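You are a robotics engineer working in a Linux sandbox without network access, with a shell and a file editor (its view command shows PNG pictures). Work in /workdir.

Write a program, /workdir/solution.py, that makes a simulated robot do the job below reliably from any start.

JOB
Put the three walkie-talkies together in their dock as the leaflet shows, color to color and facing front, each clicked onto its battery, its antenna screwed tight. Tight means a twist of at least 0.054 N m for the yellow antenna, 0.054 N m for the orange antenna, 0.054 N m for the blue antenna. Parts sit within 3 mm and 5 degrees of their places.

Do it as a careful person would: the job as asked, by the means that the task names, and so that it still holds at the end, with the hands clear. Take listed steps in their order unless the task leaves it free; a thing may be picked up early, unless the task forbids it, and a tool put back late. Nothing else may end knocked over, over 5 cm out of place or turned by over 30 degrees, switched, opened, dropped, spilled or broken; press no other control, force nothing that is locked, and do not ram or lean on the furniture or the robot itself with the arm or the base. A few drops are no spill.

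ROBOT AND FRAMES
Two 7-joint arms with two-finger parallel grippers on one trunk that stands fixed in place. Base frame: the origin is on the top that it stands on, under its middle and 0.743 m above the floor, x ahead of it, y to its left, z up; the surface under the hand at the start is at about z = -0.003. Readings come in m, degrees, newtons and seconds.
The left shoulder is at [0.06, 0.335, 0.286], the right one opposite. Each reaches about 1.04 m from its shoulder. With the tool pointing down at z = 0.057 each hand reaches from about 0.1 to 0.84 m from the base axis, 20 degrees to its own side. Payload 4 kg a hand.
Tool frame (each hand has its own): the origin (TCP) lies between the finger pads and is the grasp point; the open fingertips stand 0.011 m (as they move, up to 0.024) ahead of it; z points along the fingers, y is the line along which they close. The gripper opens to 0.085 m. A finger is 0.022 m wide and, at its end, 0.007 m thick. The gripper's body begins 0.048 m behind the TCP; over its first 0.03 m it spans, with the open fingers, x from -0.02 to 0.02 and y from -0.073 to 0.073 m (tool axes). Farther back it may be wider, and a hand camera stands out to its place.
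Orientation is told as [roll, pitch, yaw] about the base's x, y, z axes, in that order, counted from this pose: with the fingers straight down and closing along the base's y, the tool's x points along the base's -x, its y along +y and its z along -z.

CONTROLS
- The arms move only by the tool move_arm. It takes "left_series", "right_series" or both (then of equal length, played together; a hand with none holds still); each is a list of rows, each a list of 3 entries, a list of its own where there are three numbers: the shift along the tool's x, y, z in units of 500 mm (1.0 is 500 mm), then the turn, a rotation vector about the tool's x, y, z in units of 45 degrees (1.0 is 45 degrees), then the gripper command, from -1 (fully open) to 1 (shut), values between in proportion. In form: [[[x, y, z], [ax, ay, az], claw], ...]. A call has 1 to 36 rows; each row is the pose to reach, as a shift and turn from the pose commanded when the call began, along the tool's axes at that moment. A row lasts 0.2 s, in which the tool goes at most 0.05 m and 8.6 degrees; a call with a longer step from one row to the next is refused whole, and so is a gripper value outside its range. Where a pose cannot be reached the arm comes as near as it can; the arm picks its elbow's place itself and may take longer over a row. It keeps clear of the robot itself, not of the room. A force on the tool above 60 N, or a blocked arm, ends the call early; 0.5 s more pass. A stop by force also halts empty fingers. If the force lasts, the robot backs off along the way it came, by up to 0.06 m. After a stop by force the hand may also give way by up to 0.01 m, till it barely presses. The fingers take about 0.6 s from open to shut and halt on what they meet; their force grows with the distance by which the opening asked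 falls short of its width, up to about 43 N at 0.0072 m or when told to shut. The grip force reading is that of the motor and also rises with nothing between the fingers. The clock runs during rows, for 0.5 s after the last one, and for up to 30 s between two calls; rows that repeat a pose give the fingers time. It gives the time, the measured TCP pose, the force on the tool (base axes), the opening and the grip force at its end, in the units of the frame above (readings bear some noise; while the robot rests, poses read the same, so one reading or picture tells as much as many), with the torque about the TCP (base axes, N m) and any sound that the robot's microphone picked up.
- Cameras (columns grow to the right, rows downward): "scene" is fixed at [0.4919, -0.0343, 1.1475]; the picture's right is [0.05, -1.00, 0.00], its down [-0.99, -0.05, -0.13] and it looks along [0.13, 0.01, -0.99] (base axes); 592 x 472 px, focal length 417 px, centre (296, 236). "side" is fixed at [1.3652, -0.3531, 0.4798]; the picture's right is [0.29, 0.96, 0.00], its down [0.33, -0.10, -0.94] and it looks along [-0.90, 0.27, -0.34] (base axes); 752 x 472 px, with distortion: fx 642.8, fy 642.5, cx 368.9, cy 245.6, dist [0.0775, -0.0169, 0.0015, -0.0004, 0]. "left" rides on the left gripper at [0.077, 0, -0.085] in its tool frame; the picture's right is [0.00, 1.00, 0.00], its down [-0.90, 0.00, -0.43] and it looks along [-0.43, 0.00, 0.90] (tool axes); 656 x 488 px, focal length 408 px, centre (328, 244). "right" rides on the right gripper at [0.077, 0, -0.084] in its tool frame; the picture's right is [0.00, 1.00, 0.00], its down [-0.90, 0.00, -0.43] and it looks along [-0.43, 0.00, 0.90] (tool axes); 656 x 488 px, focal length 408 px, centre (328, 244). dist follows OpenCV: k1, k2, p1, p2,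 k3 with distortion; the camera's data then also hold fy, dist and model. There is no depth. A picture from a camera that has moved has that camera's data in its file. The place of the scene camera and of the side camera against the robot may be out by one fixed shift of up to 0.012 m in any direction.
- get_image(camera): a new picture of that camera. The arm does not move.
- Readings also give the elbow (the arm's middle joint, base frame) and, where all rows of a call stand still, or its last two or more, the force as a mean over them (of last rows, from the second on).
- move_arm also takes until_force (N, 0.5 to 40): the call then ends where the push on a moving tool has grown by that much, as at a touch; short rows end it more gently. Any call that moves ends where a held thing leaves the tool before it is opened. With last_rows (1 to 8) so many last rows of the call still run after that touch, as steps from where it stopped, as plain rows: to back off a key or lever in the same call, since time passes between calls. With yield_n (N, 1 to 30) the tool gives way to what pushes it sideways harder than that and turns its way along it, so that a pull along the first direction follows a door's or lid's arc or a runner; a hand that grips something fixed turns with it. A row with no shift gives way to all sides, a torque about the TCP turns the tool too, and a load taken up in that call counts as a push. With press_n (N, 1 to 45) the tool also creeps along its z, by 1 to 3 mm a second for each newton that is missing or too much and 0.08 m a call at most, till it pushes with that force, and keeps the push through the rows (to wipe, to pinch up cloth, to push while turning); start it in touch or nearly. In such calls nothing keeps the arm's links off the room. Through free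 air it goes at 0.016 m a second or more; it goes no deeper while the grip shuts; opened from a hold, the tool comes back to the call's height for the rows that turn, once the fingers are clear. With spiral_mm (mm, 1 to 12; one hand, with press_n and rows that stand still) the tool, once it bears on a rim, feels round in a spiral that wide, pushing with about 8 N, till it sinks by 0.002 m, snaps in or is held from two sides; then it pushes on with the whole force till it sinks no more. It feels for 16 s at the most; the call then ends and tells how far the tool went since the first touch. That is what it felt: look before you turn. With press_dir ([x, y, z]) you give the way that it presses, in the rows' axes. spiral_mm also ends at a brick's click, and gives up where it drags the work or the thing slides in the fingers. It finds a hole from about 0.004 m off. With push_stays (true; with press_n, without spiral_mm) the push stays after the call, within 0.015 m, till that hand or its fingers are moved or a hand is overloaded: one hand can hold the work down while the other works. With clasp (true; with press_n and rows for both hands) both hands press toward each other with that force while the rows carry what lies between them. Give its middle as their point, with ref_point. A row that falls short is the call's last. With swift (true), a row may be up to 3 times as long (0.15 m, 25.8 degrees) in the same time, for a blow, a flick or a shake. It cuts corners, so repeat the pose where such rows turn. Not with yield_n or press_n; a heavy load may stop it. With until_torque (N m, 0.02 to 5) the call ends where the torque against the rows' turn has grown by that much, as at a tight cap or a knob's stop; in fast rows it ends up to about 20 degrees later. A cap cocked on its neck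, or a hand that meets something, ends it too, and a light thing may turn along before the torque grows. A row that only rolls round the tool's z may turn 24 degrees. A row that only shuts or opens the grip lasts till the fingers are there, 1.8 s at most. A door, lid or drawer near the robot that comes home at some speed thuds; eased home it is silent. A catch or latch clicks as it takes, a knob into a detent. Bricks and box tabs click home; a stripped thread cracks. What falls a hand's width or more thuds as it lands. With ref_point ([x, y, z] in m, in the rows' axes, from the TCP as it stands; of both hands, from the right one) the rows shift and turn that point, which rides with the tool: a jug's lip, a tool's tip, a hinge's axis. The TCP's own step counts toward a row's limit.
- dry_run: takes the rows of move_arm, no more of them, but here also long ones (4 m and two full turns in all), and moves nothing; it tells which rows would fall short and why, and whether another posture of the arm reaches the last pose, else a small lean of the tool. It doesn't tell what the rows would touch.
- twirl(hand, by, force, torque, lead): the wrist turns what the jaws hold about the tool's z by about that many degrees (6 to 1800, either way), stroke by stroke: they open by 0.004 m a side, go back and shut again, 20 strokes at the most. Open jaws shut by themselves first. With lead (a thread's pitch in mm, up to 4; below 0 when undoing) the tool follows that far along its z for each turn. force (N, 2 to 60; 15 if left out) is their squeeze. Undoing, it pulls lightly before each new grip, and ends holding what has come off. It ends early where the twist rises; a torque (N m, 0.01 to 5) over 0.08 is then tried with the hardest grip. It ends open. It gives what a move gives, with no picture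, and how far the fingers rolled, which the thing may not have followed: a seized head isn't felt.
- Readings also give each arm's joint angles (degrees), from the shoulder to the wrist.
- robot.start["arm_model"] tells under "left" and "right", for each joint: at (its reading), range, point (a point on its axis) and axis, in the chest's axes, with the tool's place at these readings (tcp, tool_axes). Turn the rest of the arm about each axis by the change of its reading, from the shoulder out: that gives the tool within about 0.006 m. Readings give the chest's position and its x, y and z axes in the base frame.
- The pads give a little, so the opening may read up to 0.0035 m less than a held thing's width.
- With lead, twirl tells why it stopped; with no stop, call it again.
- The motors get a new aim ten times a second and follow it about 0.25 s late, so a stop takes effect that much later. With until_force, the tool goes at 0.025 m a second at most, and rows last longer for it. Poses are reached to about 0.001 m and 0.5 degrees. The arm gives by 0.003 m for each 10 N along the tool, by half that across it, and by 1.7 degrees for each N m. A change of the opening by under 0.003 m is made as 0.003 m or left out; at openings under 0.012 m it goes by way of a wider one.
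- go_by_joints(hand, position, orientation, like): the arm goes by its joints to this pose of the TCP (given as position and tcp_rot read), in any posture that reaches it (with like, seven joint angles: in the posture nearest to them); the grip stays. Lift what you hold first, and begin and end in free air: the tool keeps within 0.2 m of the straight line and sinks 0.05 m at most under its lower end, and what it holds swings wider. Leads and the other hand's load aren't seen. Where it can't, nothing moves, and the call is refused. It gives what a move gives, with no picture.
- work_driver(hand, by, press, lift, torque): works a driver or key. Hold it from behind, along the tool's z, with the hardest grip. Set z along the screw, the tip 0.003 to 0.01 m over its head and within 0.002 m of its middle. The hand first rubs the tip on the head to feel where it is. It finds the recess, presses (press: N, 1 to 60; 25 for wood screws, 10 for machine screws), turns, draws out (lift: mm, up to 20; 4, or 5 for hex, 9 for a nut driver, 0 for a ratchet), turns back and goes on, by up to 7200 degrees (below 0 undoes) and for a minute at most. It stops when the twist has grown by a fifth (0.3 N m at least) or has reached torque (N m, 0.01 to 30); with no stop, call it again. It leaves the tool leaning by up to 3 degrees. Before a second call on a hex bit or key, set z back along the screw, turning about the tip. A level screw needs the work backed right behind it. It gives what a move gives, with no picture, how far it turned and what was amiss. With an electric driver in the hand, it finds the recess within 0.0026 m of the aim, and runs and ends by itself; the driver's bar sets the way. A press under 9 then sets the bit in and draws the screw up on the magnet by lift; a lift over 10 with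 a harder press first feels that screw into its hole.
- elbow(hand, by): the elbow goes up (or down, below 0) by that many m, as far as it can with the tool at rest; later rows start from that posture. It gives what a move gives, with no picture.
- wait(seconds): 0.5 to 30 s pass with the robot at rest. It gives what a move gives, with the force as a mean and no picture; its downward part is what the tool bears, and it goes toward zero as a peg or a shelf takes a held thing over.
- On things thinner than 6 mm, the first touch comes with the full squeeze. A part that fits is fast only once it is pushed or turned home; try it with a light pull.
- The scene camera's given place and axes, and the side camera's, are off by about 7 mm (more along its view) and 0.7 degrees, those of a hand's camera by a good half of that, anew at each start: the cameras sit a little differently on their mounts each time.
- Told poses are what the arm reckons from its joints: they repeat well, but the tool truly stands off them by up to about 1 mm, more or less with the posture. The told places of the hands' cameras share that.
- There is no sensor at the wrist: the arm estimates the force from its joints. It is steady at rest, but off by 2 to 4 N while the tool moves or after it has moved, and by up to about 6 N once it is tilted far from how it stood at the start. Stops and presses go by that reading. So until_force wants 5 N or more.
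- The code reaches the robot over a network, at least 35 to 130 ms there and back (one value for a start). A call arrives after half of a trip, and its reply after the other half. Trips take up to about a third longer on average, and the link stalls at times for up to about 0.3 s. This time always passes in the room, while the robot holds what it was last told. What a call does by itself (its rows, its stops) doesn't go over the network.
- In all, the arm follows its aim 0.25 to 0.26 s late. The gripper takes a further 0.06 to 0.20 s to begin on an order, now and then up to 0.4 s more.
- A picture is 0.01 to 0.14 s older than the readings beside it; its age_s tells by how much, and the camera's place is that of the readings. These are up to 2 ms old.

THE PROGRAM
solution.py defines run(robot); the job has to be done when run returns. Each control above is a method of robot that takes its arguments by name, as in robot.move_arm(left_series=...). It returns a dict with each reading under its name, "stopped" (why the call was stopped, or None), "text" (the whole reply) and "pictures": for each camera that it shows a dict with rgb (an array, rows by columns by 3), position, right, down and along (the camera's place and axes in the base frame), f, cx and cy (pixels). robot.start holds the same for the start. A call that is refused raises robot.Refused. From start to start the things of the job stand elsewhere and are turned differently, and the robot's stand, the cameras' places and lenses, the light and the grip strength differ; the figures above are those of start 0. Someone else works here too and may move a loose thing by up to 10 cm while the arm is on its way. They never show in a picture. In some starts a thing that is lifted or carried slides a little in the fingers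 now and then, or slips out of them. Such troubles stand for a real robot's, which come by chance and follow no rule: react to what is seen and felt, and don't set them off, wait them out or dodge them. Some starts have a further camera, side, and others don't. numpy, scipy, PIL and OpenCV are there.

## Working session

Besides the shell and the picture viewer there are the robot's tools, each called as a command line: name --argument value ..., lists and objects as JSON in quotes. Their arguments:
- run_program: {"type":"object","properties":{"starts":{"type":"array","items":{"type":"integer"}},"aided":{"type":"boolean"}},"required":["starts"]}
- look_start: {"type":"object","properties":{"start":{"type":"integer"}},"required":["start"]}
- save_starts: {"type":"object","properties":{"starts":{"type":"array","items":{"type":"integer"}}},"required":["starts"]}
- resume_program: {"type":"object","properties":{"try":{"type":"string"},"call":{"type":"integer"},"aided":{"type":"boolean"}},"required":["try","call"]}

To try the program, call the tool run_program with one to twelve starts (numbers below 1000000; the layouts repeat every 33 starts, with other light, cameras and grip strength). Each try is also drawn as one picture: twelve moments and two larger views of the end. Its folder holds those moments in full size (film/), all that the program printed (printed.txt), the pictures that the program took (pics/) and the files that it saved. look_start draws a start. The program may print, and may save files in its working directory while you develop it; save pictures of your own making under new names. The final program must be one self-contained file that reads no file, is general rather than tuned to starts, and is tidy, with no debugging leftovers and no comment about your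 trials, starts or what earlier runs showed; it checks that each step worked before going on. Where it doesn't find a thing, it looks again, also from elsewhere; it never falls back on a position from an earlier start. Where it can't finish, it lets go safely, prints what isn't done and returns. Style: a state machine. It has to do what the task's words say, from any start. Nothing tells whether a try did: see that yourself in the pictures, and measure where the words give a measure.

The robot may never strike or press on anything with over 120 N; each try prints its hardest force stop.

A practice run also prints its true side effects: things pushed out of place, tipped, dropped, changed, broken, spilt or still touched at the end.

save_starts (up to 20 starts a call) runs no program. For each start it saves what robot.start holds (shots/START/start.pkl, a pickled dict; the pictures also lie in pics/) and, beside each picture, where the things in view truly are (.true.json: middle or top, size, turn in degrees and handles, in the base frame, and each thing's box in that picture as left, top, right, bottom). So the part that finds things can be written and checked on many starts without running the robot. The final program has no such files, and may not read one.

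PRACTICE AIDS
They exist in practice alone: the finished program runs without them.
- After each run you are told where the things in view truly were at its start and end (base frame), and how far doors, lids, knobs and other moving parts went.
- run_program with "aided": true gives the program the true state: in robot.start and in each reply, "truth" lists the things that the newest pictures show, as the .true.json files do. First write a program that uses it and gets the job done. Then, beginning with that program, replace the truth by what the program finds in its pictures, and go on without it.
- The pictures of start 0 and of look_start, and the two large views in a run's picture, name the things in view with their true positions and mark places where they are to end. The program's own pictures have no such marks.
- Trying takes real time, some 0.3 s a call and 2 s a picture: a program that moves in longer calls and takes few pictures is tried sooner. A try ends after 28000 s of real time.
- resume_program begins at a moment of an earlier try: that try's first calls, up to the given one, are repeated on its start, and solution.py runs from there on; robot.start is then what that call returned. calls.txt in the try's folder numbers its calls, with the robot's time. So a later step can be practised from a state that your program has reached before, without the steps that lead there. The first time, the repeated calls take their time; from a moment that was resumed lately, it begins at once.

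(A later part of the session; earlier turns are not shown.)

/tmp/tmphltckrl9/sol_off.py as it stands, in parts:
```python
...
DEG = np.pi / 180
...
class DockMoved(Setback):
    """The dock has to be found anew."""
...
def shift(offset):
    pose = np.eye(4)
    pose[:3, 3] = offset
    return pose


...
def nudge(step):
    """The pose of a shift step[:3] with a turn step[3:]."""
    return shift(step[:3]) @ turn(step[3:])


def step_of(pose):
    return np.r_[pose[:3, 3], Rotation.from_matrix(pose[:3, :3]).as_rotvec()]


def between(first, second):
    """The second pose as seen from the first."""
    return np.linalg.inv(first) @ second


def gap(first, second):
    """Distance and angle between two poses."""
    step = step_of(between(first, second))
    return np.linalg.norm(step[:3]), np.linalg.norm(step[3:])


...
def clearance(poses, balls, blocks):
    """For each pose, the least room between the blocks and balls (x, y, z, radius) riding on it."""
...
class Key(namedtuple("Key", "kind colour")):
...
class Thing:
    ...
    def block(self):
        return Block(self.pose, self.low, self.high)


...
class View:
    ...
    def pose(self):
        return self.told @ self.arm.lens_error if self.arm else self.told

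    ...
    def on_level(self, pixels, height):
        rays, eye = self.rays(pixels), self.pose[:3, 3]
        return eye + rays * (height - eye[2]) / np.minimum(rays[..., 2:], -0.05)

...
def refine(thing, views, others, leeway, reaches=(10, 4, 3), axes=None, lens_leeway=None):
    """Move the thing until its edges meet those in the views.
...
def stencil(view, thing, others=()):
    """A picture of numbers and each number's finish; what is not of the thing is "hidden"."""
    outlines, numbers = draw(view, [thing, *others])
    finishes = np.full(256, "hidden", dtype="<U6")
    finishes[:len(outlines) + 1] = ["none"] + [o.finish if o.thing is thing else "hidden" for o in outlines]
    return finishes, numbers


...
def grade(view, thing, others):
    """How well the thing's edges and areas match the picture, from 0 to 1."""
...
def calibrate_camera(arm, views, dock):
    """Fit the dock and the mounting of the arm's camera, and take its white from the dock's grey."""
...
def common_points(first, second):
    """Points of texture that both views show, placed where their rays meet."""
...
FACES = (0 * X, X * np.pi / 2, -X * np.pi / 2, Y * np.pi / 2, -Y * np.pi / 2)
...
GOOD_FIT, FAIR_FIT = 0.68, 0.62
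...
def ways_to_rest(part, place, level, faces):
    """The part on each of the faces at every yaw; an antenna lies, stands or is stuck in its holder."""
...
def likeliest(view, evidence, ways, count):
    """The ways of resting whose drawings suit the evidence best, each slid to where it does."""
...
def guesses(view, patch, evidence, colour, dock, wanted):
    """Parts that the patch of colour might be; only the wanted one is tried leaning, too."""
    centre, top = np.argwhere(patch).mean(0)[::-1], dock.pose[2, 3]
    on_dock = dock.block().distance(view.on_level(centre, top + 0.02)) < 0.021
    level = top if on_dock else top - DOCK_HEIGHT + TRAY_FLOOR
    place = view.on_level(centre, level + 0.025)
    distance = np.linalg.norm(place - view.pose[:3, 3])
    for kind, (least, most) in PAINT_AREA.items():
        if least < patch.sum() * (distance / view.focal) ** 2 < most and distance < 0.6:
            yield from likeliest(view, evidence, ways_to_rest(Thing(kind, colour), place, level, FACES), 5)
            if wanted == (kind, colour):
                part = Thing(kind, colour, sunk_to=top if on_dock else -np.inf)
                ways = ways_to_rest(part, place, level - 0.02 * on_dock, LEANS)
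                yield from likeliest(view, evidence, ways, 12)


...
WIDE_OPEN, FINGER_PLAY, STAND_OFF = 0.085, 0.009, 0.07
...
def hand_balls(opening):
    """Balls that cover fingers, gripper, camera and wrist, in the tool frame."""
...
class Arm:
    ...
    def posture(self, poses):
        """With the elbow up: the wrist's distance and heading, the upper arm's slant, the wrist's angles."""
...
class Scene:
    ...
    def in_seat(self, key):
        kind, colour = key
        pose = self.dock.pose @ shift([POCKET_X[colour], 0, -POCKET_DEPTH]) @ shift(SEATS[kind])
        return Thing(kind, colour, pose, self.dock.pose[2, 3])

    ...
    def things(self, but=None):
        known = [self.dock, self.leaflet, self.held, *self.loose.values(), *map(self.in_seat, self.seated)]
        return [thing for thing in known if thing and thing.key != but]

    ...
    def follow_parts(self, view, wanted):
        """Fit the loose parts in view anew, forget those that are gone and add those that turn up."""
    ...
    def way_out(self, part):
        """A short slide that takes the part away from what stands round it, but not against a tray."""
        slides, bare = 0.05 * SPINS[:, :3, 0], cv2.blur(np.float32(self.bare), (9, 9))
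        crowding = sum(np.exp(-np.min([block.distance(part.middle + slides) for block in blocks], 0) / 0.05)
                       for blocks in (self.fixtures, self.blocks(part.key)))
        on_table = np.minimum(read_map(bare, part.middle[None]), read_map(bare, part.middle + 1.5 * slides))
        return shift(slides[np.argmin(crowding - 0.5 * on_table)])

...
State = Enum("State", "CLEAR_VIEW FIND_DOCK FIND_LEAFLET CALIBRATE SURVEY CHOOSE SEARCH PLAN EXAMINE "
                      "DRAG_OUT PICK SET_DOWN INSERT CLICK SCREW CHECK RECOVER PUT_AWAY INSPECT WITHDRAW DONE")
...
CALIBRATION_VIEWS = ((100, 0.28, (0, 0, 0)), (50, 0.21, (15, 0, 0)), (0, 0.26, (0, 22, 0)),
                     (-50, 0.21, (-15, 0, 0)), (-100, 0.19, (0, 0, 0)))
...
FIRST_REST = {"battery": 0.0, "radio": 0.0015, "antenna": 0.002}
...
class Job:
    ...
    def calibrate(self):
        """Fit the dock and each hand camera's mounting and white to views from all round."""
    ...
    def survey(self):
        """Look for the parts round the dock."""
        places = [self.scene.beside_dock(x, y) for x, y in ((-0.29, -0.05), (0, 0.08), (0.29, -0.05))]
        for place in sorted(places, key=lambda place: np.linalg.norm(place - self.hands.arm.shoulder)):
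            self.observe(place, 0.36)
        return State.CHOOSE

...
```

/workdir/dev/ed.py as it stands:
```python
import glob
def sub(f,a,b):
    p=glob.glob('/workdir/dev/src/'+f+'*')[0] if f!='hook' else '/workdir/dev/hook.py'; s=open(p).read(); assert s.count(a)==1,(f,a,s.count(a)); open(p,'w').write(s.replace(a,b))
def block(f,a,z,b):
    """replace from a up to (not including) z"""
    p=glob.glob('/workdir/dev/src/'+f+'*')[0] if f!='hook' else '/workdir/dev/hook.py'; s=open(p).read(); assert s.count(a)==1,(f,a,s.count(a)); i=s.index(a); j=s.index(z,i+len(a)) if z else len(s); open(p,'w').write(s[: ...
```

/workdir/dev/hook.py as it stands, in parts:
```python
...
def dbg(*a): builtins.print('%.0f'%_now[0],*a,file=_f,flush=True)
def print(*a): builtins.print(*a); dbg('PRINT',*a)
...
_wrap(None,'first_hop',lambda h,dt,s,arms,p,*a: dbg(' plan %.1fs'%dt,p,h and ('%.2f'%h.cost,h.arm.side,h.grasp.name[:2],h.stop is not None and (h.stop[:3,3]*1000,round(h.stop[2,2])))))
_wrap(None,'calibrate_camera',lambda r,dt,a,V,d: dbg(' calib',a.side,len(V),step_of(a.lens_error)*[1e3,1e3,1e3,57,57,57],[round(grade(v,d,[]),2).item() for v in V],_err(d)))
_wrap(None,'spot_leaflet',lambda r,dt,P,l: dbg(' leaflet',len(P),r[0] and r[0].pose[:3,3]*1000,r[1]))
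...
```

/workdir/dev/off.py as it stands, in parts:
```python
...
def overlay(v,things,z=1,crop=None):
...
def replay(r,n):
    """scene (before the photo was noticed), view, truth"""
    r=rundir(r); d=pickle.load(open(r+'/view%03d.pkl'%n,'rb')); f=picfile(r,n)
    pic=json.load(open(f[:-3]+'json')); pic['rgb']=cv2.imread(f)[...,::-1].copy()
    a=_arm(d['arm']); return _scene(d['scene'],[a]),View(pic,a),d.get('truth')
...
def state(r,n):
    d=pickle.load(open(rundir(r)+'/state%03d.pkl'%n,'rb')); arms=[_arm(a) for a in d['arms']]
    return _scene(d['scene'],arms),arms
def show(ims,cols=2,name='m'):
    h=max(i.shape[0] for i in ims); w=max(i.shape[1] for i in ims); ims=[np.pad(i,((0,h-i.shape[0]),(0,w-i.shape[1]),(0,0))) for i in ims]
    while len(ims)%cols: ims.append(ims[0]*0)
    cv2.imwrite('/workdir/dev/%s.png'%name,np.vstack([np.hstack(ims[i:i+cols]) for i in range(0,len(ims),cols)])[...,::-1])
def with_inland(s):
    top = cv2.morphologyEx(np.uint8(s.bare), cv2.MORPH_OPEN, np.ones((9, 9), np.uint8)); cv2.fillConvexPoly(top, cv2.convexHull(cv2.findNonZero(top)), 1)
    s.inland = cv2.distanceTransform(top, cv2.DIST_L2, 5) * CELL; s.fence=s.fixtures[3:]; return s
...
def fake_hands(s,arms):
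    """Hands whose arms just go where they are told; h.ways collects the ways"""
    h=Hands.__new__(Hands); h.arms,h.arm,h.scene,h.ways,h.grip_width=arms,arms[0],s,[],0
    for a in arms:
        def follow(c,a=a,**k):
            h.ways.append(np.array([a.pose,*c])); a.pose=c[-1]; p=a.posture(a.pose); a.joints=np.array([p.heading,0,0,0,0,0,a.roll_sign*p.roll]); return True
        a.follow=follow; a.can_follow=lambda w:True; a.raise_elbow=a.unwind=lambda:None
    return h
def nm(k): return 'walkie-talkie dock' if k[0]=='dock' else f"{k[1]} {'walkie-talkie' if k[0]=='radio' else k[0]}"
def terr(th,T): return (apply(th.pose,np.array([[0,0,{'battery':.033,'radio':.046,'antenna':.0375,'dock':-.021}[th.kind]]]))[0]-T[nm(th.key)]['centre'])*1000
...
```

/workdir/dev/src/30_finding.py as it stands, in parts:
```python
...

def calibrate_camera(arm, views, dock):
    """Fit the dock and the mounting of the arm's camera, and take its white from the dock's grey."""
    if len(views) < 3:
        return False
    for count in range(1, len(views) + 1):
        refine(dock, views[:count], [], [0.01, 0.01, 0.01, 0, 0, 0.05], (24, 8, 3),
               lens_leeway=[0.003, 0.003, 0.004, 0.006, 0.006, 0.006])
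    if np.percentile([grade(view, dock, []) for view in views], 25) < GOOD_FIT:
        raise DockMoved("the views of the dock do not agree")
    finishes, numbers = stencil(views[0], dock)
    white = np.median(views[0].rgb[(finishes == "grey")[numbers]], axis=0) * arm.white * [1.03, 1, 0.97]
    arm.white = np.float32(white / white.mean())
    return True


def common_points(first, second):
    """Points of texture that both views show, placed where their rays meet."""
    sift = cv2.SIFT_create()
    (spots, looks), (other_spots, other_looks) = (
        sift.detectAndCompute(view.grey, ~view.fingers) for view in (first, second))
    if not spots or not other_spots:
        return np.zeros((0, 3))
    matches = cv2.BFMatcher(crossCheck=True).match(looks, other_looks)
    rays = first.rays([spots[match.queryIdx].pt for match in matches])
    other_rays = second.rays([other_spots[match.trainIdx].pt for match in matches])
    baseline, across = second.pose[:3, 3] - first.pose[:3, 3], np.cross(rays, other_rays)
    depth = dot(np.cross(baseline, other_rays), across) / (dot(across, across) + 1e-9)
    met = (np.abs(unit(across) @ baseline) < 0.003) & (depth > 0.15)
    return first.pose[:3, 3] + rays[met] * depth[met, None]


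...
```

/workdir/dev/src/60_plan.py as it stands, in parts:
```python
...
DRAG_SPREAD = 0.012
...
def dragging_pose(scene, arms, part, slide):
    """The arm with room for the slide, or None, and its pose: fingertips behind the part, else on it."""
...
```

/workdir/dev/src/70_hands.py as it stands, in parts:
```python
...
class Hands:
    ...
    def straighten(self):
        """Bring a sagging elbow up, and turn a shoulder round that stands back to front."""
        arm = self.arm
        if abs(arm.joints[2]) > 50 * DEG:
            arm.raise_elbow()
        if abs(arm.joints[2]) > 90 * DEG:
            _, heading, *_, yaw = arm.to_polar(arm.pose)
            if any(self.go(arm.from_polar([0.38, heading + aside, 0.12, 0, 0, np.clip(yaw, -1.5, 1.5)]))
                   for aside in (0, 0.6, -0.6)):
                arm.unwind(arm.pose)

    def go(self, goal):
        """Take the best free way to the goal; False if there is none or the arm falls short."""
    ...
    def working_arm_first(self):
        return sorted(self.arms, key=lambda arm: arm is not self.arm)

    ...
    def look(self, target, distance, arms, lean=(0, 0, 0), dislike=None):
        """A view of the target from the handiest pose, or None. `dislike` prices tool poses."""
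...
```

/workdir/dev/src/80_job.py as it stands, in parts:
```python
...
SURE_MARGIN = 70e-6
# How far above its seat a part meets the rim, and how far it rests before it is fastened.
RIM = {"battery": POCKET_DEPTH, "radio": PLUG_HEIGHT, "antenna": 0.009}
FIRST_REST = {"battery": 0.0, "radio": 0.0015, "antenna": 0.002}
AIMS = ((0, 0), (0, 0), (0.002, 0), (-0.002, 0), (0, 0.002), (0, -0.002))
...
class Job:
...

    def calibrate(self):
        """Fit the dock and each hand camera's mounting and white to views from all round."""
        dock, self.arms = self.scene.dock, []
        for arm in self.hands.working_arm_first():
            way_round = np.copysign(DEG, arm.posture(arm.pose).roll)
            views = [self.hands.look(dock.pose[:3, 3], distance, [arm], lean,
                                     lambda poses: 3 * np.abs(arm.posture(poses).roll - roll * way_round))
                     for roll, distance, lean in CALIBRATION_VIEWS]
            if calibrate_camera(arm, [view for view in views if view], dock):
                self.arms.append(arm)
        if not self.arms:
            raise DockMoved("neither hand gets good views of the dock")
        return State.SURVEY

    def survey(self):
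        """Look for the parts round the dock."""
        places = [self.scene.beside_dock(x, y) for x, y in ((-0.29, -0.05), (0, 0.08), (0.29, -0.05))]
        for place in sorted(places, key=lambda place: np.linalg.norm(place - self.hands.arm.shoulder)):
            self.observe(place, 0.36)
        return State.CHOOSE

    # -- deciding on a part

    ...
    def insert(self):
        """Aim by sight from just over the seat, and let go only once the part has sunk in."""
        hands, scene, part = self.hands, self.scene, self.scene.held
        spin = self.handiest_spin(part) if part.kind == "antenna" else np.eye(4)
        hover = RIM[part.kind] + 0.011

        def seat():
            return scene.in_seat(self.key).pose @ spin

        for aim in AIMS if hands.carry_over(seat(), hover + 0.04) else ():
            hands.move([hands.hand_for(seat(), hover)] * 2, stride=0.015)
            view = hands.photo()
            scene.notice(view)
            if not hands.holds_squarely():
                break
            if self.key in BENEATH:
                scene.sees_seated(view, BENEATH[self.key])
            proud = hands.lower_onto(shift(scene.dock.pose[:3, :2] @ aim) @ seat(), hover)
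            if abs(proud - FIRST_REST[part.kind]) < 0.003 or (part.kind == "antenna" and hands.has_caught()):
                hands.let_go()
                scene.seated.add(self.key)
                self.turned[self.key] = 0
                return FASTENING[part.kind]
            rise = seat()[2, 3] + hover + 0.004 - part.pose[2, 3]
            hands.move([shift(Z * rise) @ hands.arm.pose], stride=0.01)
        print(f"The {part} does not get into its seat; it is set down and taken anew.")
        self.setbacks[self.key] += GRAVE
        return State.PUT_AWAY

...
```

```bash
cd /workdir; sed -n '960,992p;1030,1072p' runs/032_start303/dbg.txt | grep -v "== CHOOSE" | cut -c1-190
```

```text
1149 == CHECK antenna orange
1151    . 685 move_ l 6 [ 90.1 180.5 276.3] j [ 89 -21   7 128   3  72 -56] F [0.1, 0.1, -2.3] Mz -0.05 op 0.0236 0.0  
1151  pic 686 1.6s dock True sh 0.53 g 0.85 err[0.1 0.  1.2] yaw 0 tilt 0/0
1151  is_seated antenna orange True sh 1.01 g 0.91 err[0.1 0.2 1.2] yaw 0 tilt 0/0
1151 == PLAN antenna orange
1151  plan 3.1s yellow antenna None
1151 == DRAG_OUT antenna yellow
1164    . 688 move_ l 36 [320.1 565.9 367.2] j [ 70 -21  89  92  21  89 -65] F [-0.2, -3.8, 1.2] Mz -0.17 op 0.0236 0.0  
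1166    . 689 move_ l 9 [273.7 706.9 385.7] j [ 75 -29 106  74  28  96 -73] F [-0.7, -2.7, -0.3] Mz -0.03 op 0.0236 0.0  
1175    . 691 move_ r 36 [293.1  81.9 361.7] j [ 53  34 -26  55  20 107   3] F [-0.4, -1.0, -0.9] Mz 0.01 op 0.0112 0.1  
1180    . 692 move_ r 21 [-51.6  89.8  98. ] j [ 95  46 -31  89  33  72 -40] F [0.6, 1.2, 0.5] Mz -0.12 op 0.0112 0.1  
1180  pic 693 0.8s dock False sh 0.24 g 0.74 err[ 0.2 -0.6  1.2] yaw 0 tilt 0/0
1180   exp yellow antenna g 0.75 m 0 err[-1.4  1.   1.6] yaw 0 tilt 88/90
1180 PRINT The yellow antenna lies too tight to be grasped; it is slid out.
1184    . 694 move_ r 17 [-50.   91.3  26.7] j [ 96  53 -28  91  37  64 -44] F [-0.2, -0.6, 1.7] Mz 0.02 op 0.0112 0.0 STOP stopped in row 16 (right hand): the force on the tool changed by a
1187    . 695 move_ r 10 [-0.7 92.6 26.6] j [ 91  51 -27  95  38  60 -40] F [-2.6, 0.1, 5.1] Mz -0.2 op 0.0112 1.3  
1189    . 696 move_ r 5 [ 0.5 91.7 94.9] j [ 90  44 -30  93  34  68 -36] F [0.1, 0.1, -1.0] Mz 0.13 op 0.0112 0.1  
1189  dragged [50.  0.  0.] lean [ 16.9  -9.7 -53.6]
1189 == SEARCH antenna yellow
1192    . 698 move_ r 14 [-60.4 146.5 245.5] j [ 80  50 -57  62  33 100  52] F [1.3, -0.9, 0.2] Mz 0.05 op 0.0852 0.2  
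1192  pic 699 0.7s dock True sh 0.77 g 0.86 err[-1.8 -0.5  1.2] yaw 1 tilt 0/0
1192  is_seated antenna yellow None sh 0.00 g 0.00 err[145.  104.9 185.2] yaw 0 tilt 0/90
1195    . 700 elbow r 0 [-60.1 146.4 245.8] j [ 94  41 -20  63  10  94  68] F [0.6, -0.2, 0.9] Mz -0.1 op 0.0852 0.1  
1196    . 702 move_ r 4 [-59.2 145.9 245.4] j [ 94  41 -20  63  10  93  68] F [0.3, -1.5, 0.0] Mz -0.04 op 0.0852 0.1  
1196  pic 703 0.8s dock True sh 0.77 g 0.85 err[-1.1 -0.5  1.2] yaw 1 tilt 0/0
1196  is_seated antenna yellow None sh 0.00 g 0.00 err[145.7 104.9 185.2] yaw 0 tilt 0/90
1200    . 705 move_ r 9 [ 46.  166.1 254.7] j [ 78  42 -28  61  15  96 107] F [0.2, 0.5, 1.0] Mz 0.02 op 0.0852 0.0  
1200  pic 706 1.2s dock True sh 0.76 g 0.86 err[ 0.2 -0.9  1.2] yaw 0 tilt 0/0
1200  is_seated antenna yellow None sh 0.33 g 0.18 err[147.  104.  185.2] yaw 0 tilt 0/90
1206    . 708 move_ r 19 [-160.7  150.5  257.7] j [ 96  36 -34  71  20  78  -9] F [-0.4, 0.4, 0.3] Mz -0.19 op 0.0852 0.2  
1206  pic 709 1.7s dock False sh 0.66 g 0.80 err[ 0.2 -0.9  1.2] yaw 0 tilt 0/0
1280  spot_dock 734 0.61 [ 85. 175.]
1280  accept True ('0.89', 'err[-0.7 -0.8  1.2] yaw 0 tilt 0/0')
1280 == SEARCH antenna yellow
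1283    . 736 move_ l 5 [-35.1 143.9 249.9] j [ 34 -40 -37 135 -34  70 123] F [-1.0, 0.5, 0.1] Mz 0.19 op 0.0852 0.1  
1283  pic 737 3.0s dock True sh 0.69 g 0.88 err[-0.5  0.1  1.2] yaw 1 tilt 0/0
1283   NEW yellow antenna g 0.79 m 0 err[-0.9 -1.4  0.6] yaw 0 tilt 90/90
1283 == PLAN antenna yellow
1283  plan 3.3s yellow antenna None
1283 == DRAG_OUT antenna yellow
1296    . 739 move_ l 32 [ 44.4  96.3 105.8] j [ 40  29 -19 135 -32  41  57] F [-2.4, -1.7, 0.2] Mz -0.06 op 0.0116 0.1  
1296  pic 740 1.2s dock False sh 0.14 g 0.69 err[-0.5  0.1  1.2] yaw 1 tilt 0/0
1296   exp yellow antenna g 0.76 m 0 err[ 0.4 -0.5  0.5] yaw 0 tilt 90/90
1296 PRINT The yellow antenna lies too tight to be grasped; it is slid out.
1302    . 741 move_ l 18 [44.8 95.4 34.8] j [ 40  44 -20 137 -37  26  66] F [-2.3, -1.1, 1.8] Mz -0.01 op 0.0116 0.0 STOP stopped in row 17 (left hand): the force on the tool changed by as m
1304    . 742 move_ l 10 [94.4 95.3 29.2] j [ 37  44 -15 131 -30  33  66] F [-2.2, -3.0, -0.2] Mz -0.2 op 0.0116 0.0  
1306    . 743 move_ l 5 [94.5 95.7 98.8] j [ 37  31 -14 130 -27  46  60] F [-0.6, -1.8, 2.5] Mz -0.25 op 0.0116 0.1  
1306  dragged [50.  0.  0.] lean [-32.7   0.  -46.7]
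1306 == SEARCH antenna yellow
1311    . 745 move_ l 23 [ -1.7 143.9 251.9] j [ 44 -35 -31 136 -26  64 102] F [-1.6, 1.0, -1.3] Mz 0.3 op 0.0852 0.0  
1311  pic 746 2.3s dock True sh 0.77 g 0.88 err[-0.3 -0.1  1.2] yaw 0 tilt 0/0
1311   NEW yellow antenna g 0.77 m 0 err[-1.3 -1.   1.7] yaw 0 tilt 92/90
1311 == PLAN antenna yellow
1311  plan 3.2s yellow antenna None
1311 == DRAG_OUT antenna yellow
1323    . 748 move_ l 28 [ 43.4  96.3 130.6] j [ 47  24 -11 134 -33  49  57] F [-1.6, -0.3, 2.8] Mz 0.07 op 0.0112 0.1 STOP stopped in row 28 (left hand): the held thing left the tool; the c
1323 PRINT drag_out: the left arm was stopped: stopped in row 28 (left hand): the held thing left the tool; the commanded pose is now the measured one
1323 == RECOVER antenna yellow
1323 == PLAN antenna yellow
1323  plan 3.3s yellow antenna None
1323 == DRAG_OUT antenna yellow
1328    . 750 move_ l 4 [ 46.5  95.2 110.2] j [ 46  27 -12 135 -35  44  60] F [3.4, -4.3, 13.0] Mz -0.01 op 0.0128 2.1  
1328  pic 751 1.1s dock False sh 0.16 g 0.52 err[-0.3 -0.1  1.2] yaw 0 tilt 0/0
1328   exp yellow antenna g 0.65 m 0 err[ 0.5 -0.4  1.7] yaw 0 tilt 92/90
1328 PRINT The yellow antenna lies too tight to be grasped; it is slid out.
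1330    . 752 move_ l 18 [ 46.2  95.  110.6] j [ 46  27 -12 135 -35  44  60] F [0.4, -1.8, 4.7] Mz -0.14 op 0.0136 0.0 STOP stopped in row 2 (left hand): the force on the tool changed by as 
1330 PRINT drag_out: the fingertips did not come down at the part
1330 == RECOVER antenna yellow
```

```bash
cd /workdir && cat > /tmp/v.py <<'EOF'
from off import *
r=sys.argv[1]; ims=[]
for n in map(int,sys.argv[2:]):
    s,v,T=replay(r,n); im=overlay(v,s.things()); cv2.putText(im,str(n),(5,25),0,.8,(255,0,255),2); ims.append(im)
show(ims,3)
EOF
dev/py /tmp/v.py 032_start303 693 699 737 740 746 751
```

```text
(no output)
```

View /workdir/dev/m.png

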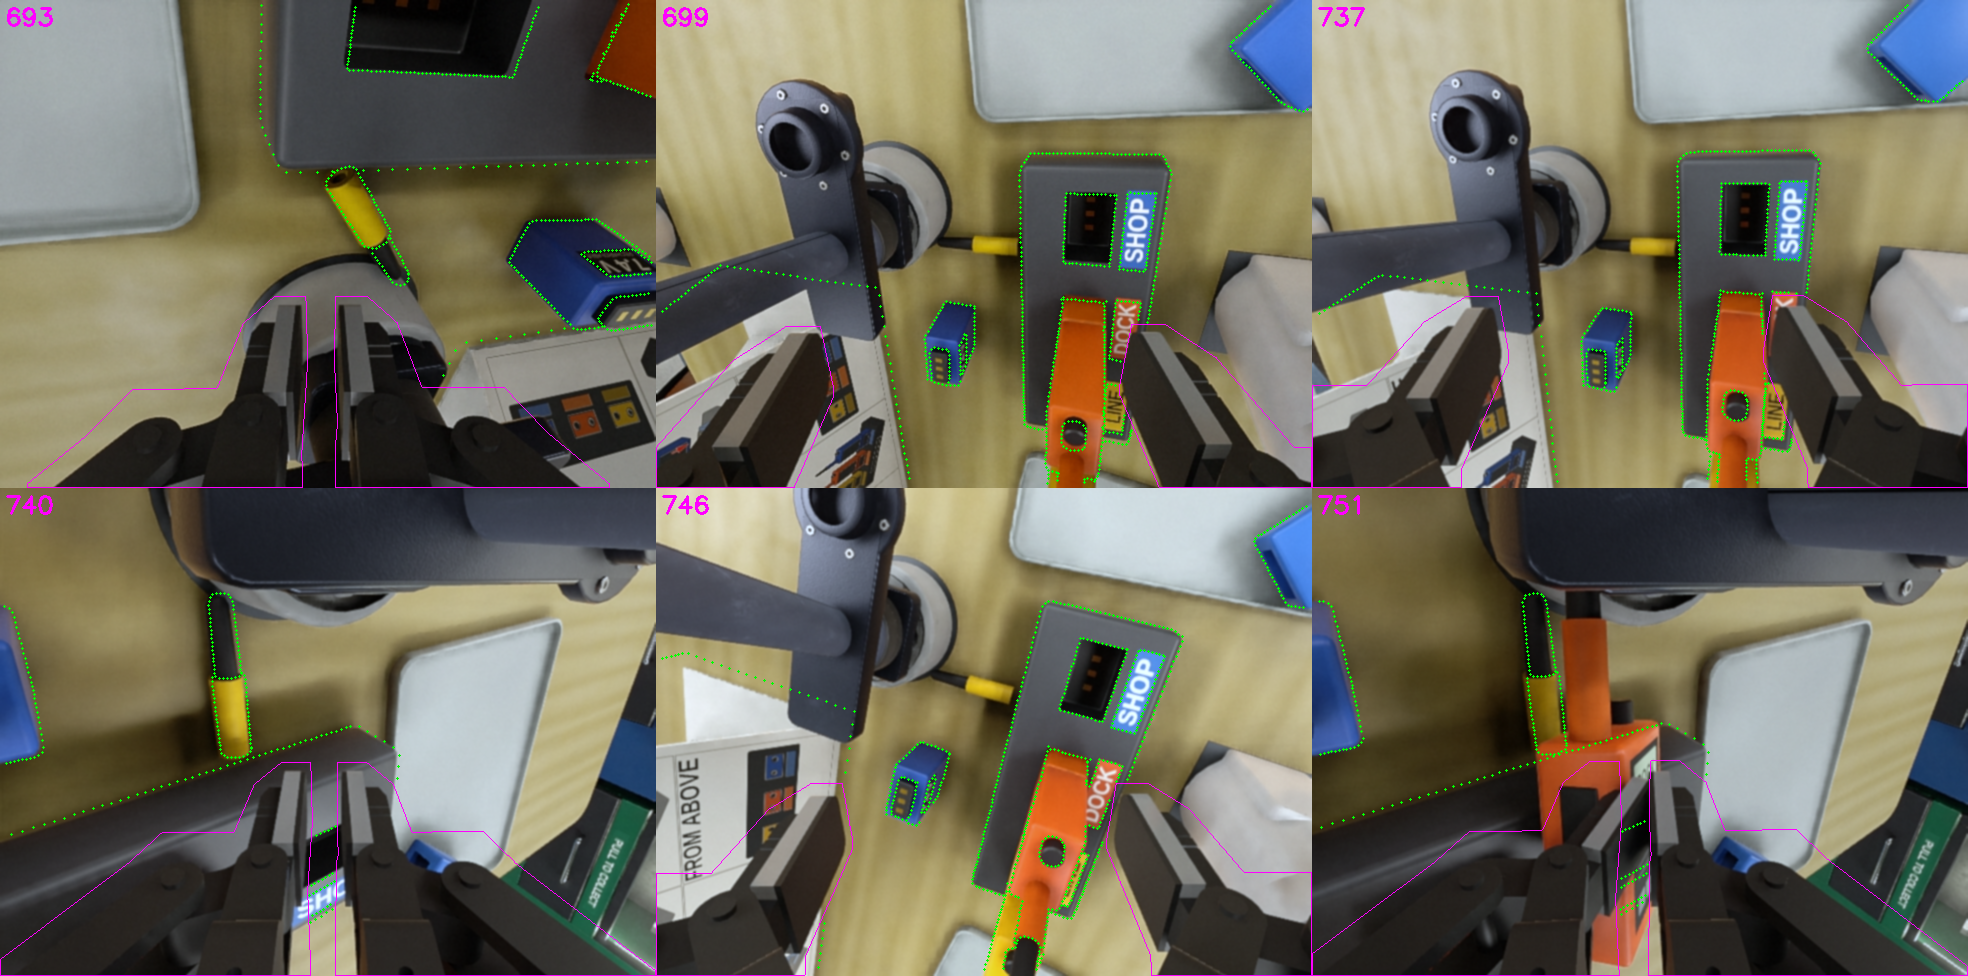

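```bash
cd /workdir && cat > /tmp/w.py <<'EOF'
from off import *
s,arms=state('032_start303',746); with_inland(s); h=fake_hands(s,arms); p=s.loose[Key('antenna','yellow')]
sl=s.way_out(p); a,t=dragging_pose(s,arms,p,sl); a.asked_opening=DRAG_SPREAD; h.arm=a
print(a.side,h.go(shift(Z*STAND_OFF)@t)); w=h.ways[-1]; B=[s.in_seat(Key('antenna','orange')).block()]
for q in w[::2]: print(q[:3,3]*1000,[round(float(clearance(q,hand_balls(o),B))*1000) for o in (.085,.012)])
EOF
dev/py /tmp/w.py
```

```text
left True
[ -1.7 143.9 251.9] [85, 79]
[ 39.89 175.04 408.61] [170, 157]
[109.2  223.67 419.28] [182, 167]
[141.35 236.35 414.95] [183, 169]
[127.35 204.58 405.72] [161, 152]
[ 76.15 136.97 240.81] [30, 23]
[ 43.6   96.42 107.33] [32, 32]
```

```bash
cd /workdir && cat >> /tmp/w.py <<'EOF'
print()
for q0,q1 in zip(w,w[1:]):
    st=step_of(between(q0,q1)); Q=np.array([q0@nudge(st*f) for f in np.linspace(0,1,12)])
    print(q1[:3,3]*1000,[round(float(clearance(Q,hand_balls(o),B).min())*1000) for o in (.085,.012)],np.ceil(np.max(np.divide(gap(q0,q1),(.045,8.3*DEG)))),np.array(a.posture(q1))*[1e3,57,57,57,57,57])
EOF
dev/py /tmp/w.py | tail -16; grep -n "^74[6-9]\|^750" runs/032_start303/calls.txt | cut -c1-600
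```

```text
[127.35 204.58 405.72] [161, 152]
[ 76.15 136.97 240.81] [30, 23]
[ 43.6   96.42 107.33] [32, 32]

[ -1.7  143.9  363.64] [85, 79] 3.0 [ 396.43 -114.19  -26.94    4.85   75.83   49.23]
[ 39.89 175.04 408.61] [141, 134] 2.0 [433.82 -85.95 -30.7   -5.26  88.63  69.73]
[ 77.98 202.7  419.28] [170, 157] 2.0 [445.66 -51.16 -29.77 -12.63  98.57  94.76]
[109.2  223.67 419.28] [180, 164] 2.0 [452.05 -30.75 -25.71 -13.33 104.03 106.91]
[130.89 235.43 419.28] [182, 167] 2.0 [460.26 -22.91 -21.11 -12.29 106.53 107.21]
[141.35 236.35 414.95] [183, 169] 2.0 [463.41 -21.75 -17.25 -11.82 107.26 100.89]
[139.97 225.88 410.38] [175, 162] 2.0 [463.87 -24.7  -14.26 -12.65 107.45  90.26]
[127.35 204.58 405.72] [161, 152] 2.0 [461.97 -30.57 -11.84 -15.02 106.9   76.6 ]
[105.19 174.1  240.81] [27, -8] 4.0 [334.73 -38.44  -0.68 -18.76  74.22  71.59]
[ 76.15 136.97 240.81] [27, -8] 2.0 [343.28 -47.16   2.98 -23.91  73.28  58.07]
[ 43.6   96.42 203.06] [30, 23] 2.0 [335.56 -55.42  11.83 -31.31  64.84  50.19]
[ 43.6   96.42 107.33] [32, 32] 3.0 [298.4  -55.42  27.04 -40.07  46.89  65.65]
746:746 1311.0 s get_image
747:747 1317.0 s dry_run
748:748 1322.9 s move_arm
749:749 1326.5 s dry_run
750:750 1327.8 s move_arm
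```

```bash
cd /workdir && grep -B75 "PRINT The blue antenna does not" runs/032_start305/dbg.txt | grep "held\|proud\|is_seated\|plan\|exp" | cut -c1-170 | tail -22; echo; grep -B42 "not between" runs/032_start306/dbg.txt | grep -v "== CHOOSE" | cut -c1-170 | tail -34
```

```text
453   held g 0.87 moved [ 0.7 -0.4 -0.7 -0.1 -0.2  0.1] err[-0.3  0.5  0.9] yaw 0 tilt 0/0 prior err[0.3 0.2 1.6] yaw 0 tilt 0/0
456  proud 0.2
459   exp yellow radio g 0.81 m 1338 err[-0.3  0.2  0.3] yaw 0 tilt 0/0
459  plan 0.8s yellow radio ('1.75', 'left', (90, 0), False)
463   exp yellow radio g 0.84 m 1439 err[-0.4  0.5  0.9] yaw 0 tilt 0/0
477   held g 0.85 moved [ 0.2  0.1  0.6  0.  -0.   0.1] err[ 0.5 -0.1  0.3] yaw -0 tilt 0/0 prior err[ 0.6 -0.3 -0.2] yaw -0 tilt 0/0
479   held g 0.85 moved [0.3 0.7 0.1 0.4 0.1 0.1] err[0.1 0.1 1. ] yaw 0 tilt 0/0 prior err[ 0.4 -0.3  0.9] yaw 0 tilt 0/0
479  is_seated battery yellow True sh 0.47 g 0.91 err[-0.6  0.8  0.4] yaw 0 tilt 0/0
482  proud 2.7
488  is_seated radio yellow True sh 0.80 g 0.85 err[-0.5  1.1 -1.6] yaw 0 tilt 0/0
500  is_seated radio yellow True sh 1.01 g 0.95 err[-0.5  0.4 -0.6] yaw 0 tilt 0/0
500  plan 2.5s yellow antenna ('0.65', 'right', (120, 0), False)
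500  plan 2.4s orange antenna ('0.31', 'left', (180, 0), False)
500  plan 2.5s blue antenna ('0.15', 'left', (60, 0), False)
512   exp blue antenna g 0.86 m 0 err[ 0.4  0.9 -0.3] yaw 0 tilt 0/0
528   held g 0.68 moved [  2.8   4.8 -47.2   4.3  -2.5   0. ] err[-1.4  1.7  1.4] yaw 0 tilt 5/7 prior err[ 0.   3.7 48.7] yaw 0 tilt 0/7
530   held g 0.71 moved [ 0.9  1.4  0.2  1.3 -0.7  0. ] err[-1.3  1.2  0.9] yaw 0 tilt 2/4 prior err[-0.9  1.7  0.8] yaw 0 tilt 0/4

777 PRINT insert: the yellow antenna slipped out of the grasp
777 == RECOVER antenna yellow
777 == SEARCH antenna yellow
781    . 445 move_ r 14 [ 468.3 -170.2  252.1] j [ 15  21  -8  91   3  68 -24] F [-0.6, -0.9, 1.0] Mz -0.12 op 0.0851 0.2  
781  pic 446 0.7s dock False sh 0.38 g 0.87 err[ 0.5 -0.6 -0.4] yaw 0 tilt 0/0
781   NEW yellow antenna g 0.85 m 0 err[-0.2 -0.8  0.1] yaw 0 tilt 0/0
781 == PLAN antenna yellow
781  plan 2.8s yellow antenna ('1.32', 'right', (120, -15), False)
781  plan 2.7s orange antenna None
781 == PICK antenna yellow
790    . 448 move_ r 10 [ 439.7 -192.8  104.3] j [  9  32   0 108 -19  48 -55] F [1.1, 2.4, 2.3] Mz 0.12 op 0.0238 0.0  
790  pic 449 0.2s dock False sh 0.19 g 0.75 err[ 0.5 -0.6 -0.4] yaw 0 tilt 0/0
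790   exp yellow antenna g 0.92 m 0 err[-0.1 -0.6 -0.2] yaw 0 tilt 0/0
791    . 450 move_ r 1 [ 440.9 -191.5   99.9] j [  9  32   0 108 -20  47 -54] F [0.0, 2.2, 2.3] Mz 0.11 op 0.0238 0.0  
795    . 451 move_ r 14 [ 431.2 -176.5   37. ] j [ 10  40  -2 112 -23  36 -52] F [0.7, -0.3, 2.5] Mz -0.22 op 0.0238 0.0  
796    . 452 move_ r 1 [ 431.1 -176.4   36.9] j [ 11  40  -2 112 -22  36 -53] F [0.5, 1.0, 2.2] Mz -0.14 op 0.0149 47.9  
797    . 453 move_ r 4 [ 431.4 -177.1   61.2] j [ 11  36   0 111 -22  40 -54] F [-0.3, 1.9, -0.1] Mz -0.01 op 0.0149 47.5  
797 == INSERT antenna yellow
803    . 455 move_ r 28 [ 396.4 -123.7  252.3] j [ 18  19 -33  99  26  71  64] F [0.7, -2.0, -0.5] Mz -0.24 op 0.0145 48.4  
803  pic 456 0.3s dock False sh 0.07 g 0.92 err[ 0.5 -0.6 -0.4] yaw 0 tilt 0/0
803   held g 0.97 moved [-0.7  1.  -1.3  1.1  0.5 -0. ] err[ 1.5 -0.4 -1.1] yaw 0 tilt 1/0 prior err[ 1.1 -0.2  0.2] yaw 0 tilt 0/0
803   LOST antenna orange 0.09 err[10.6 -1.2 16.7] yaw 0 tilt 7/0
805    . 457 move_ r 4 [ 395.7 -122.8  211.9] j [ 18  22 -32 104  27  64  62] F [1.6, 1.6, 0.7] Mz -0.19 op 0.0145 47.9  
805  pic 458 0.3s dock False sh 0.07 g 0.90 err[ 0.5 -0.6 -0.4] yaw 0 tilt 0/0
805   held g 0.96 moved [-0. -0.  0.  0. -0. -0.] err[ 1.8 -1.4 -1.7] yaw 0 tilt 0/2 prior err[ 1.8 -1.4 -1.7] yaw 0 tilt 0/2
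805  is_seated radio yellow True sh 1.01 g 0.90 err[ 0.6  0.7 -0.4] yaw 0 tilt 0/0
806    . 459 move_ r 1 [ 396.  -121.   212.4] j [ 19  22 -32 103  28  64  61] F [1.3, 0.9, 1.1] Mz -0.11 op 0.0145 47.6  
808    . 460 move_ r 6 [ 396.5 -120.8  197.2] j [ 19  23 -32 105  29  61  60] F [1.2, 2.1, 0.8] Mz -0.24 op 0.0145 48.3 STOP stopped in row 6 (right hand): the force on t
808  proud 4.0
809    . 461 move_ r 1 [ 396.5 -120.8  197.1] j [ 19  23 -32 105  29  61  60] F [1.5, 2.0, 0.0] Mz -0.23 op 0.0251 0.0  HEARD thud
809 == SCREW antenna yellow
811    . 462 move_ r 4 [ 400.5 -127.7  193. ] j [  8  22 -31 105  14  56  57] F [-0.4, 2.7, 0.0] Mz -0.16 op 0.0251 0.1  
812    . 463 move_ r 1 [ 400.1 -127.7  192.6] j [  8  22 -31 105  14  56  57] F [-0.6, 2.1, -0.4] Mz -0.19 op 0.0083 0.1  
812 PRINT screw: the antenna is not between the fingers
```

```bash
cd /workdir && cat > /tmp/e7.py <<'EOF'
from ed import *
sub('70','''        arm = self.arm
        balls, held = hand_balls(max(arm.opening, arm.asked_opening)), self.scene.held
''','''        arm, held = self.arm, self.scene.held
        balls = np.vstack([hand_balls(max(arm.opening, arm.asked_opening)), hand_balls(0)])
''')
block('30','def calibrate_camera(','def common_points(','''def calibrate_camera(views, dock, height_leeway):
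    """Fit the dock and the mounting of the camera that took the views."""
    for count in range(1, len(views) + 1):
        refine(dock, views[:count], [], [0.01, 0.01, height_leeway, 0, 0, 0.05], (24, 8, 3),
               lens_leeway=[0.003, 0.003, 0.004, 0.006, 0.006, 0.006])
    if np.percentile([grade(view, dock, []) for view in views], 25) < GOOD_FIT:
        raise DockMoved("the views of the dock do not agree")


def balance_white(view, dock):
    """Take the white of the view's camera from the dock's grey."""
    finishes, numbers = stencil(view, dock)
    white = np.median(view.rgb[(finishes == "grey")[numbers]], axis=0) * view.arm.white * [1.03, 1, 0.97]
    view.arm.white = np.float32(white / white.mean())


''')
block('80','    def calibrate(self):','    def survey(','''    def calibrate(self):
        """Fit each hand camera to views from all round the dock, then both to one height of it."""
        dock, series, heights = self.scene.dock, {}, []
        for arm in self.hands.working_arm_first():
            way_round = np.copysign(DEG, arm.posture(arm.pose).roll)
            views = [self.hands.look(dock.pose[:3, 3], distance, [arm], lean,
                                     lambda poses: 3 * np.abs(arm.posture(poses).roll - roll * way_round))
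                     for roll, distance, lean in CALIBRATION_VIEWS]
            if views.count(None) < 3:
                series[arm] = list(filter(None, views))
                calibrate_camera(series[arm], dock, 0.01)
                heights.append(dock.pose[2, 3])
        if not series:
            raise DockMoved("neither hand gets good views of the dock")
        dock.pose[2, 3] = np.mean(heights)
        for views in series.values():
            calibrate_camera(views, dock, 0)
            balance_white(views[0], dock)
        self.arms = list(series)
        return State.SURVEY

''')
sub('80','''# How far above its seat a part meets the rim, and how far it rests before it is fastened.''','''# How far above its seat a part meets the rim, and how far at most it rests before it is fastened.''')
sub('80','''FIRST_REST = {"battery": 0.0, "radio": 0.0015, "antenna": 0.002}''','''MOST_PROUD = {"battery": 0.005, "radio": 0.0045, "antenna": 0.005}''')
sub('80','''if abs(proud - FIRST_REST[part.kind]) < 0.003 or''','''if -0.005 < proud < MOST_PROUD[part.kind] or''')
sub('hook',"""lambda r,dt,a,V,d: dbg(' calib',a.side,len(V),step_of(a.lens_error)""","""lambda r,dt,V,d,l: dbg(' calib',V[0].arm.side,len(V),step_of(V[0].arm.lens_error)""")
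EOF
dev/py /tmp/e7.py; grep -A22 "DROP blue antenna" runs/032_start301/dbg.txt | grep "pic" | cut -c1-100;  grep -A22 "DROP orange radio" runs/032_start307/dbg.txt | grep "pic" | cut -c1-100;  grep -A22 "DROP yellow ant" runs/032_start305/dbg.txt | grep "pic\|NEW" | cut -c1-100
```

```text
516  pic 313 0.2s dock True sh 0.49 g 0.92 err[-0.7  0.4 -0.8] yaw 0 tilt 0/0
520  pic 316 0.8s dock True sh 0.49 g 0.90 err[-0.1  0.6 -0.8] yaw 0 tilt 0/0
524  pic 319 0.2s dock True sh 0.50 g 0.91 err[-0.4  0.4 -0.8] yaw 0 tilt 0/0
528  pic 322 0.1s dock False sh 0.61 g 0.79 err[-0.4  0.4 -0.8] yaw 0 tilt 0/0
533  pic 325 0.0s dock False sh 0.09 g 0.90 err[-0.4  0.4 -0.8] yaw 0 tilt 0/0
537  pic 328 0.8s dock False sh 0.15 g 0.72 err[-0.4  0.4 -0.8] yaw 0 tilt 0/0
261  pic 161 2.7s dock True sh 0.71 g 0.85 err[-0.6  0.   0.8] yaw 0 tilt 0/0
267  pic 164 1.9s dock True sh 0.59 g 0.86 err[-1.2 -0.4  0.8] yaw 0 tilt 0/0
273  pic 167 2.4s dock True sh 0.73 g 0.82 err[-0.6 -0.1  0.8] yaw 0 tilt 0/0
279  pic 170 2.1s dock False sh 0.68 g 0.79 err[-0.6 -0.1  0.8] yaw 0 tilt 0/0
285  pic 173 1.5s dock False sh 0.41 g 0.80 err[-0.6 -0.1  0.8] yaw 0 tilt 0/0
290  pic 176 1.6s dock False sh 0.49 g 0.76 err[-0.6 -0.1  0.8] yaw 0 tilt 0/0
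834  pic 469 0.9s dock True sh 0.48 g 0.89 err[-1.1  1.9  0.4] yaw 1 tilt 0/0
838  pic 472 2.0s dock True sh 0.20 g 0.96 err[-0.5  1.5  0.4] yaw 1 tilt 0/0
844  pic 475 2.2s dock False sh 0.20 g 0.89 err[-0.5  1.5  0.4] yaw 1 tilt 0/0
844   NEW yellow antenna g 0.90 m 0 err[ 0.6  2.3 -0. ] yaw 0 tilt 90/90
```

```bash
cd /workdir && cat > /tmp/v.py <<'EOF'
from off import *
ims=[]
for a in sys.argv[1:]:
    if not a.isdigit(): r=a; continue
    s,v,T=replay(r,int(a)); im=overlay(v,s.things()); cv2.putText(im,r[-3:]+' '+a,(5,25),0,.8,(255,0,255),2); ims.append(cv2.resize(im,None,fx=.75,fy=.75,interpolation=cv2.INTER_AREA))
show(ims,3)
EOF
dev/py /tmp/v.py 032_start301 313 316 322 032_start307 161 164 167 032_start305 469 472 475
```

```text
(no output)
```

View /workdir/dev/m.png

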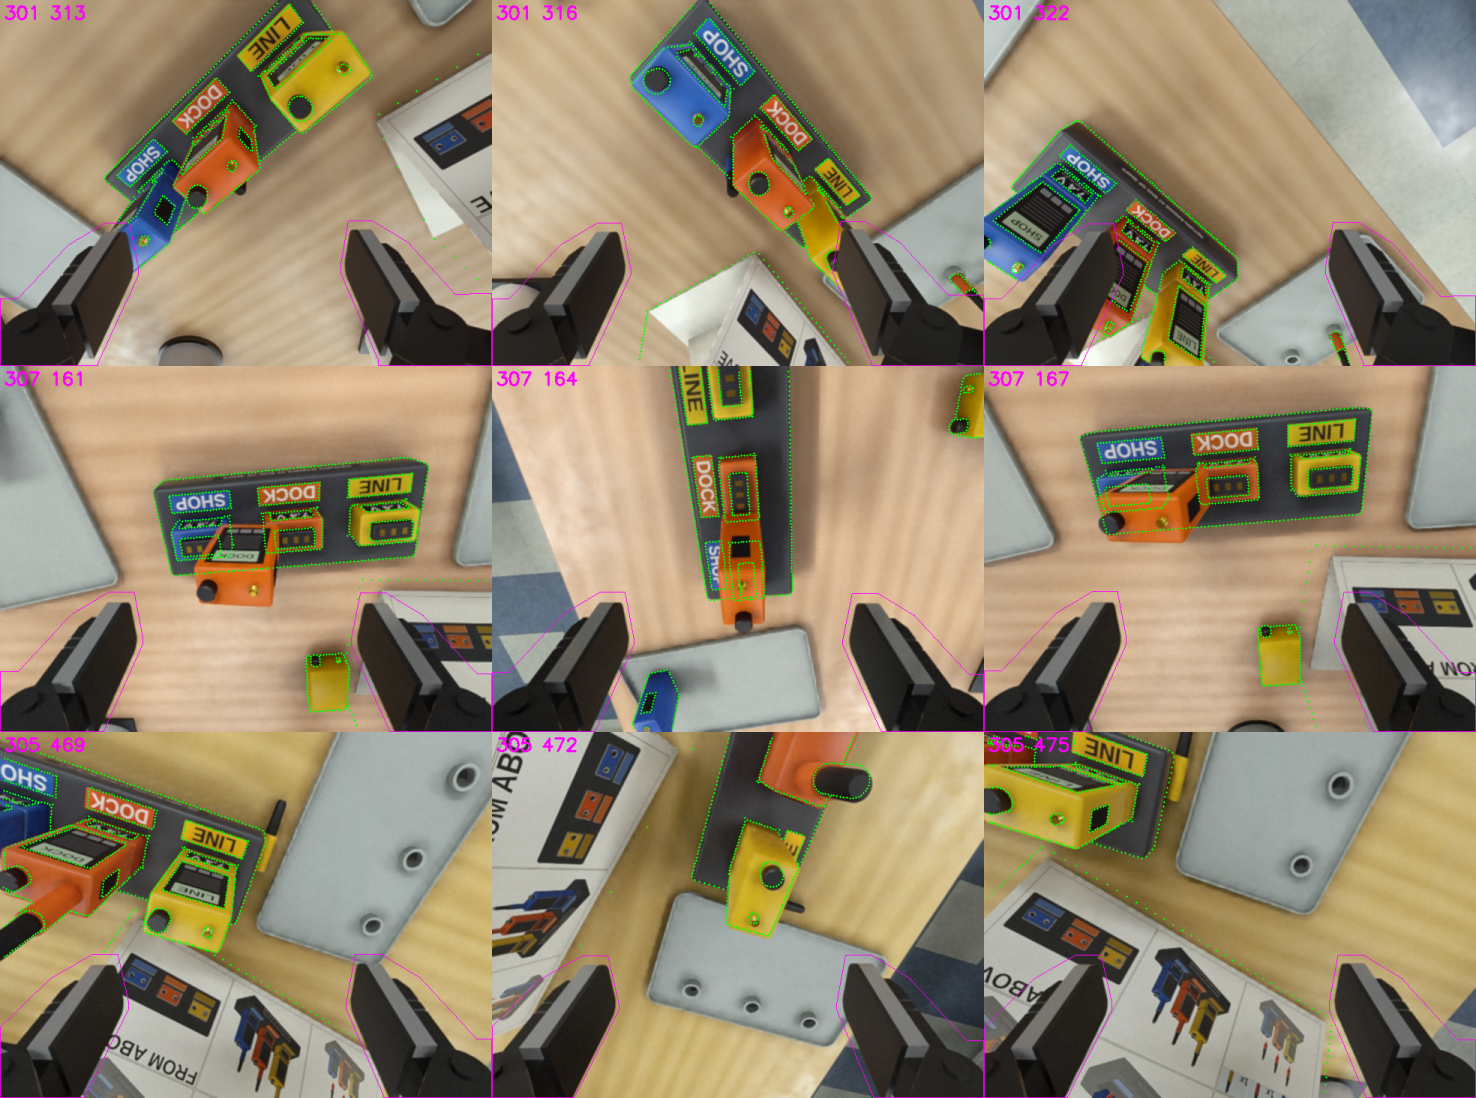

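```bash
cd /workdir && cat > /tmp/e8.py <<'EOF'
from ed import *
sub('30','''                yield from likeliest(view, evidence, ways, 12)
''','''                if on_dock:
                    ways += ways_to_rest(part, view.on_level(centre, top + 0.06), top + 0.035, FACES)
                yield from likeliest(view, evidence, ways, 12)
''')
sub('30','only the wanted one is tried leaning, too.','the wanted one also leaning or up on the batteries.')
EOF
dev/py /tmp/e8.py; cat > /tmp/t.py <<'EOF'
from off import *
for n in (161,164,167,170):
    s,v,T=replay('032_start307',n); k=Key('radio','orange'); s.follow_parts(v,k)
    print(n,k in s.loose and (terr(s.loose[k],T),s.loose[k].mark,s.loose[k].pose[2,:3]),T[nm(k)]['tilt'],T[nm(k)]['centre'][2]-s.dock.pose[2,3])
EOF
dev/py /tmp/t.py
```

```text
161 (array([-58.19,   3.76, -72.95]), np.float64(0.7129715746024624), array([0.12, 0.98, 0.14])) 9 0.0791657608425035
164 (array([-0.82,  0.04,  1.08]), np.float64(0.8816413579220777), array([-0.16,  0.  ,  0.99])) 9 0.0791657608425035
167 False 9 0.0791657608425035
170 False 9 0.0791657608425035
```

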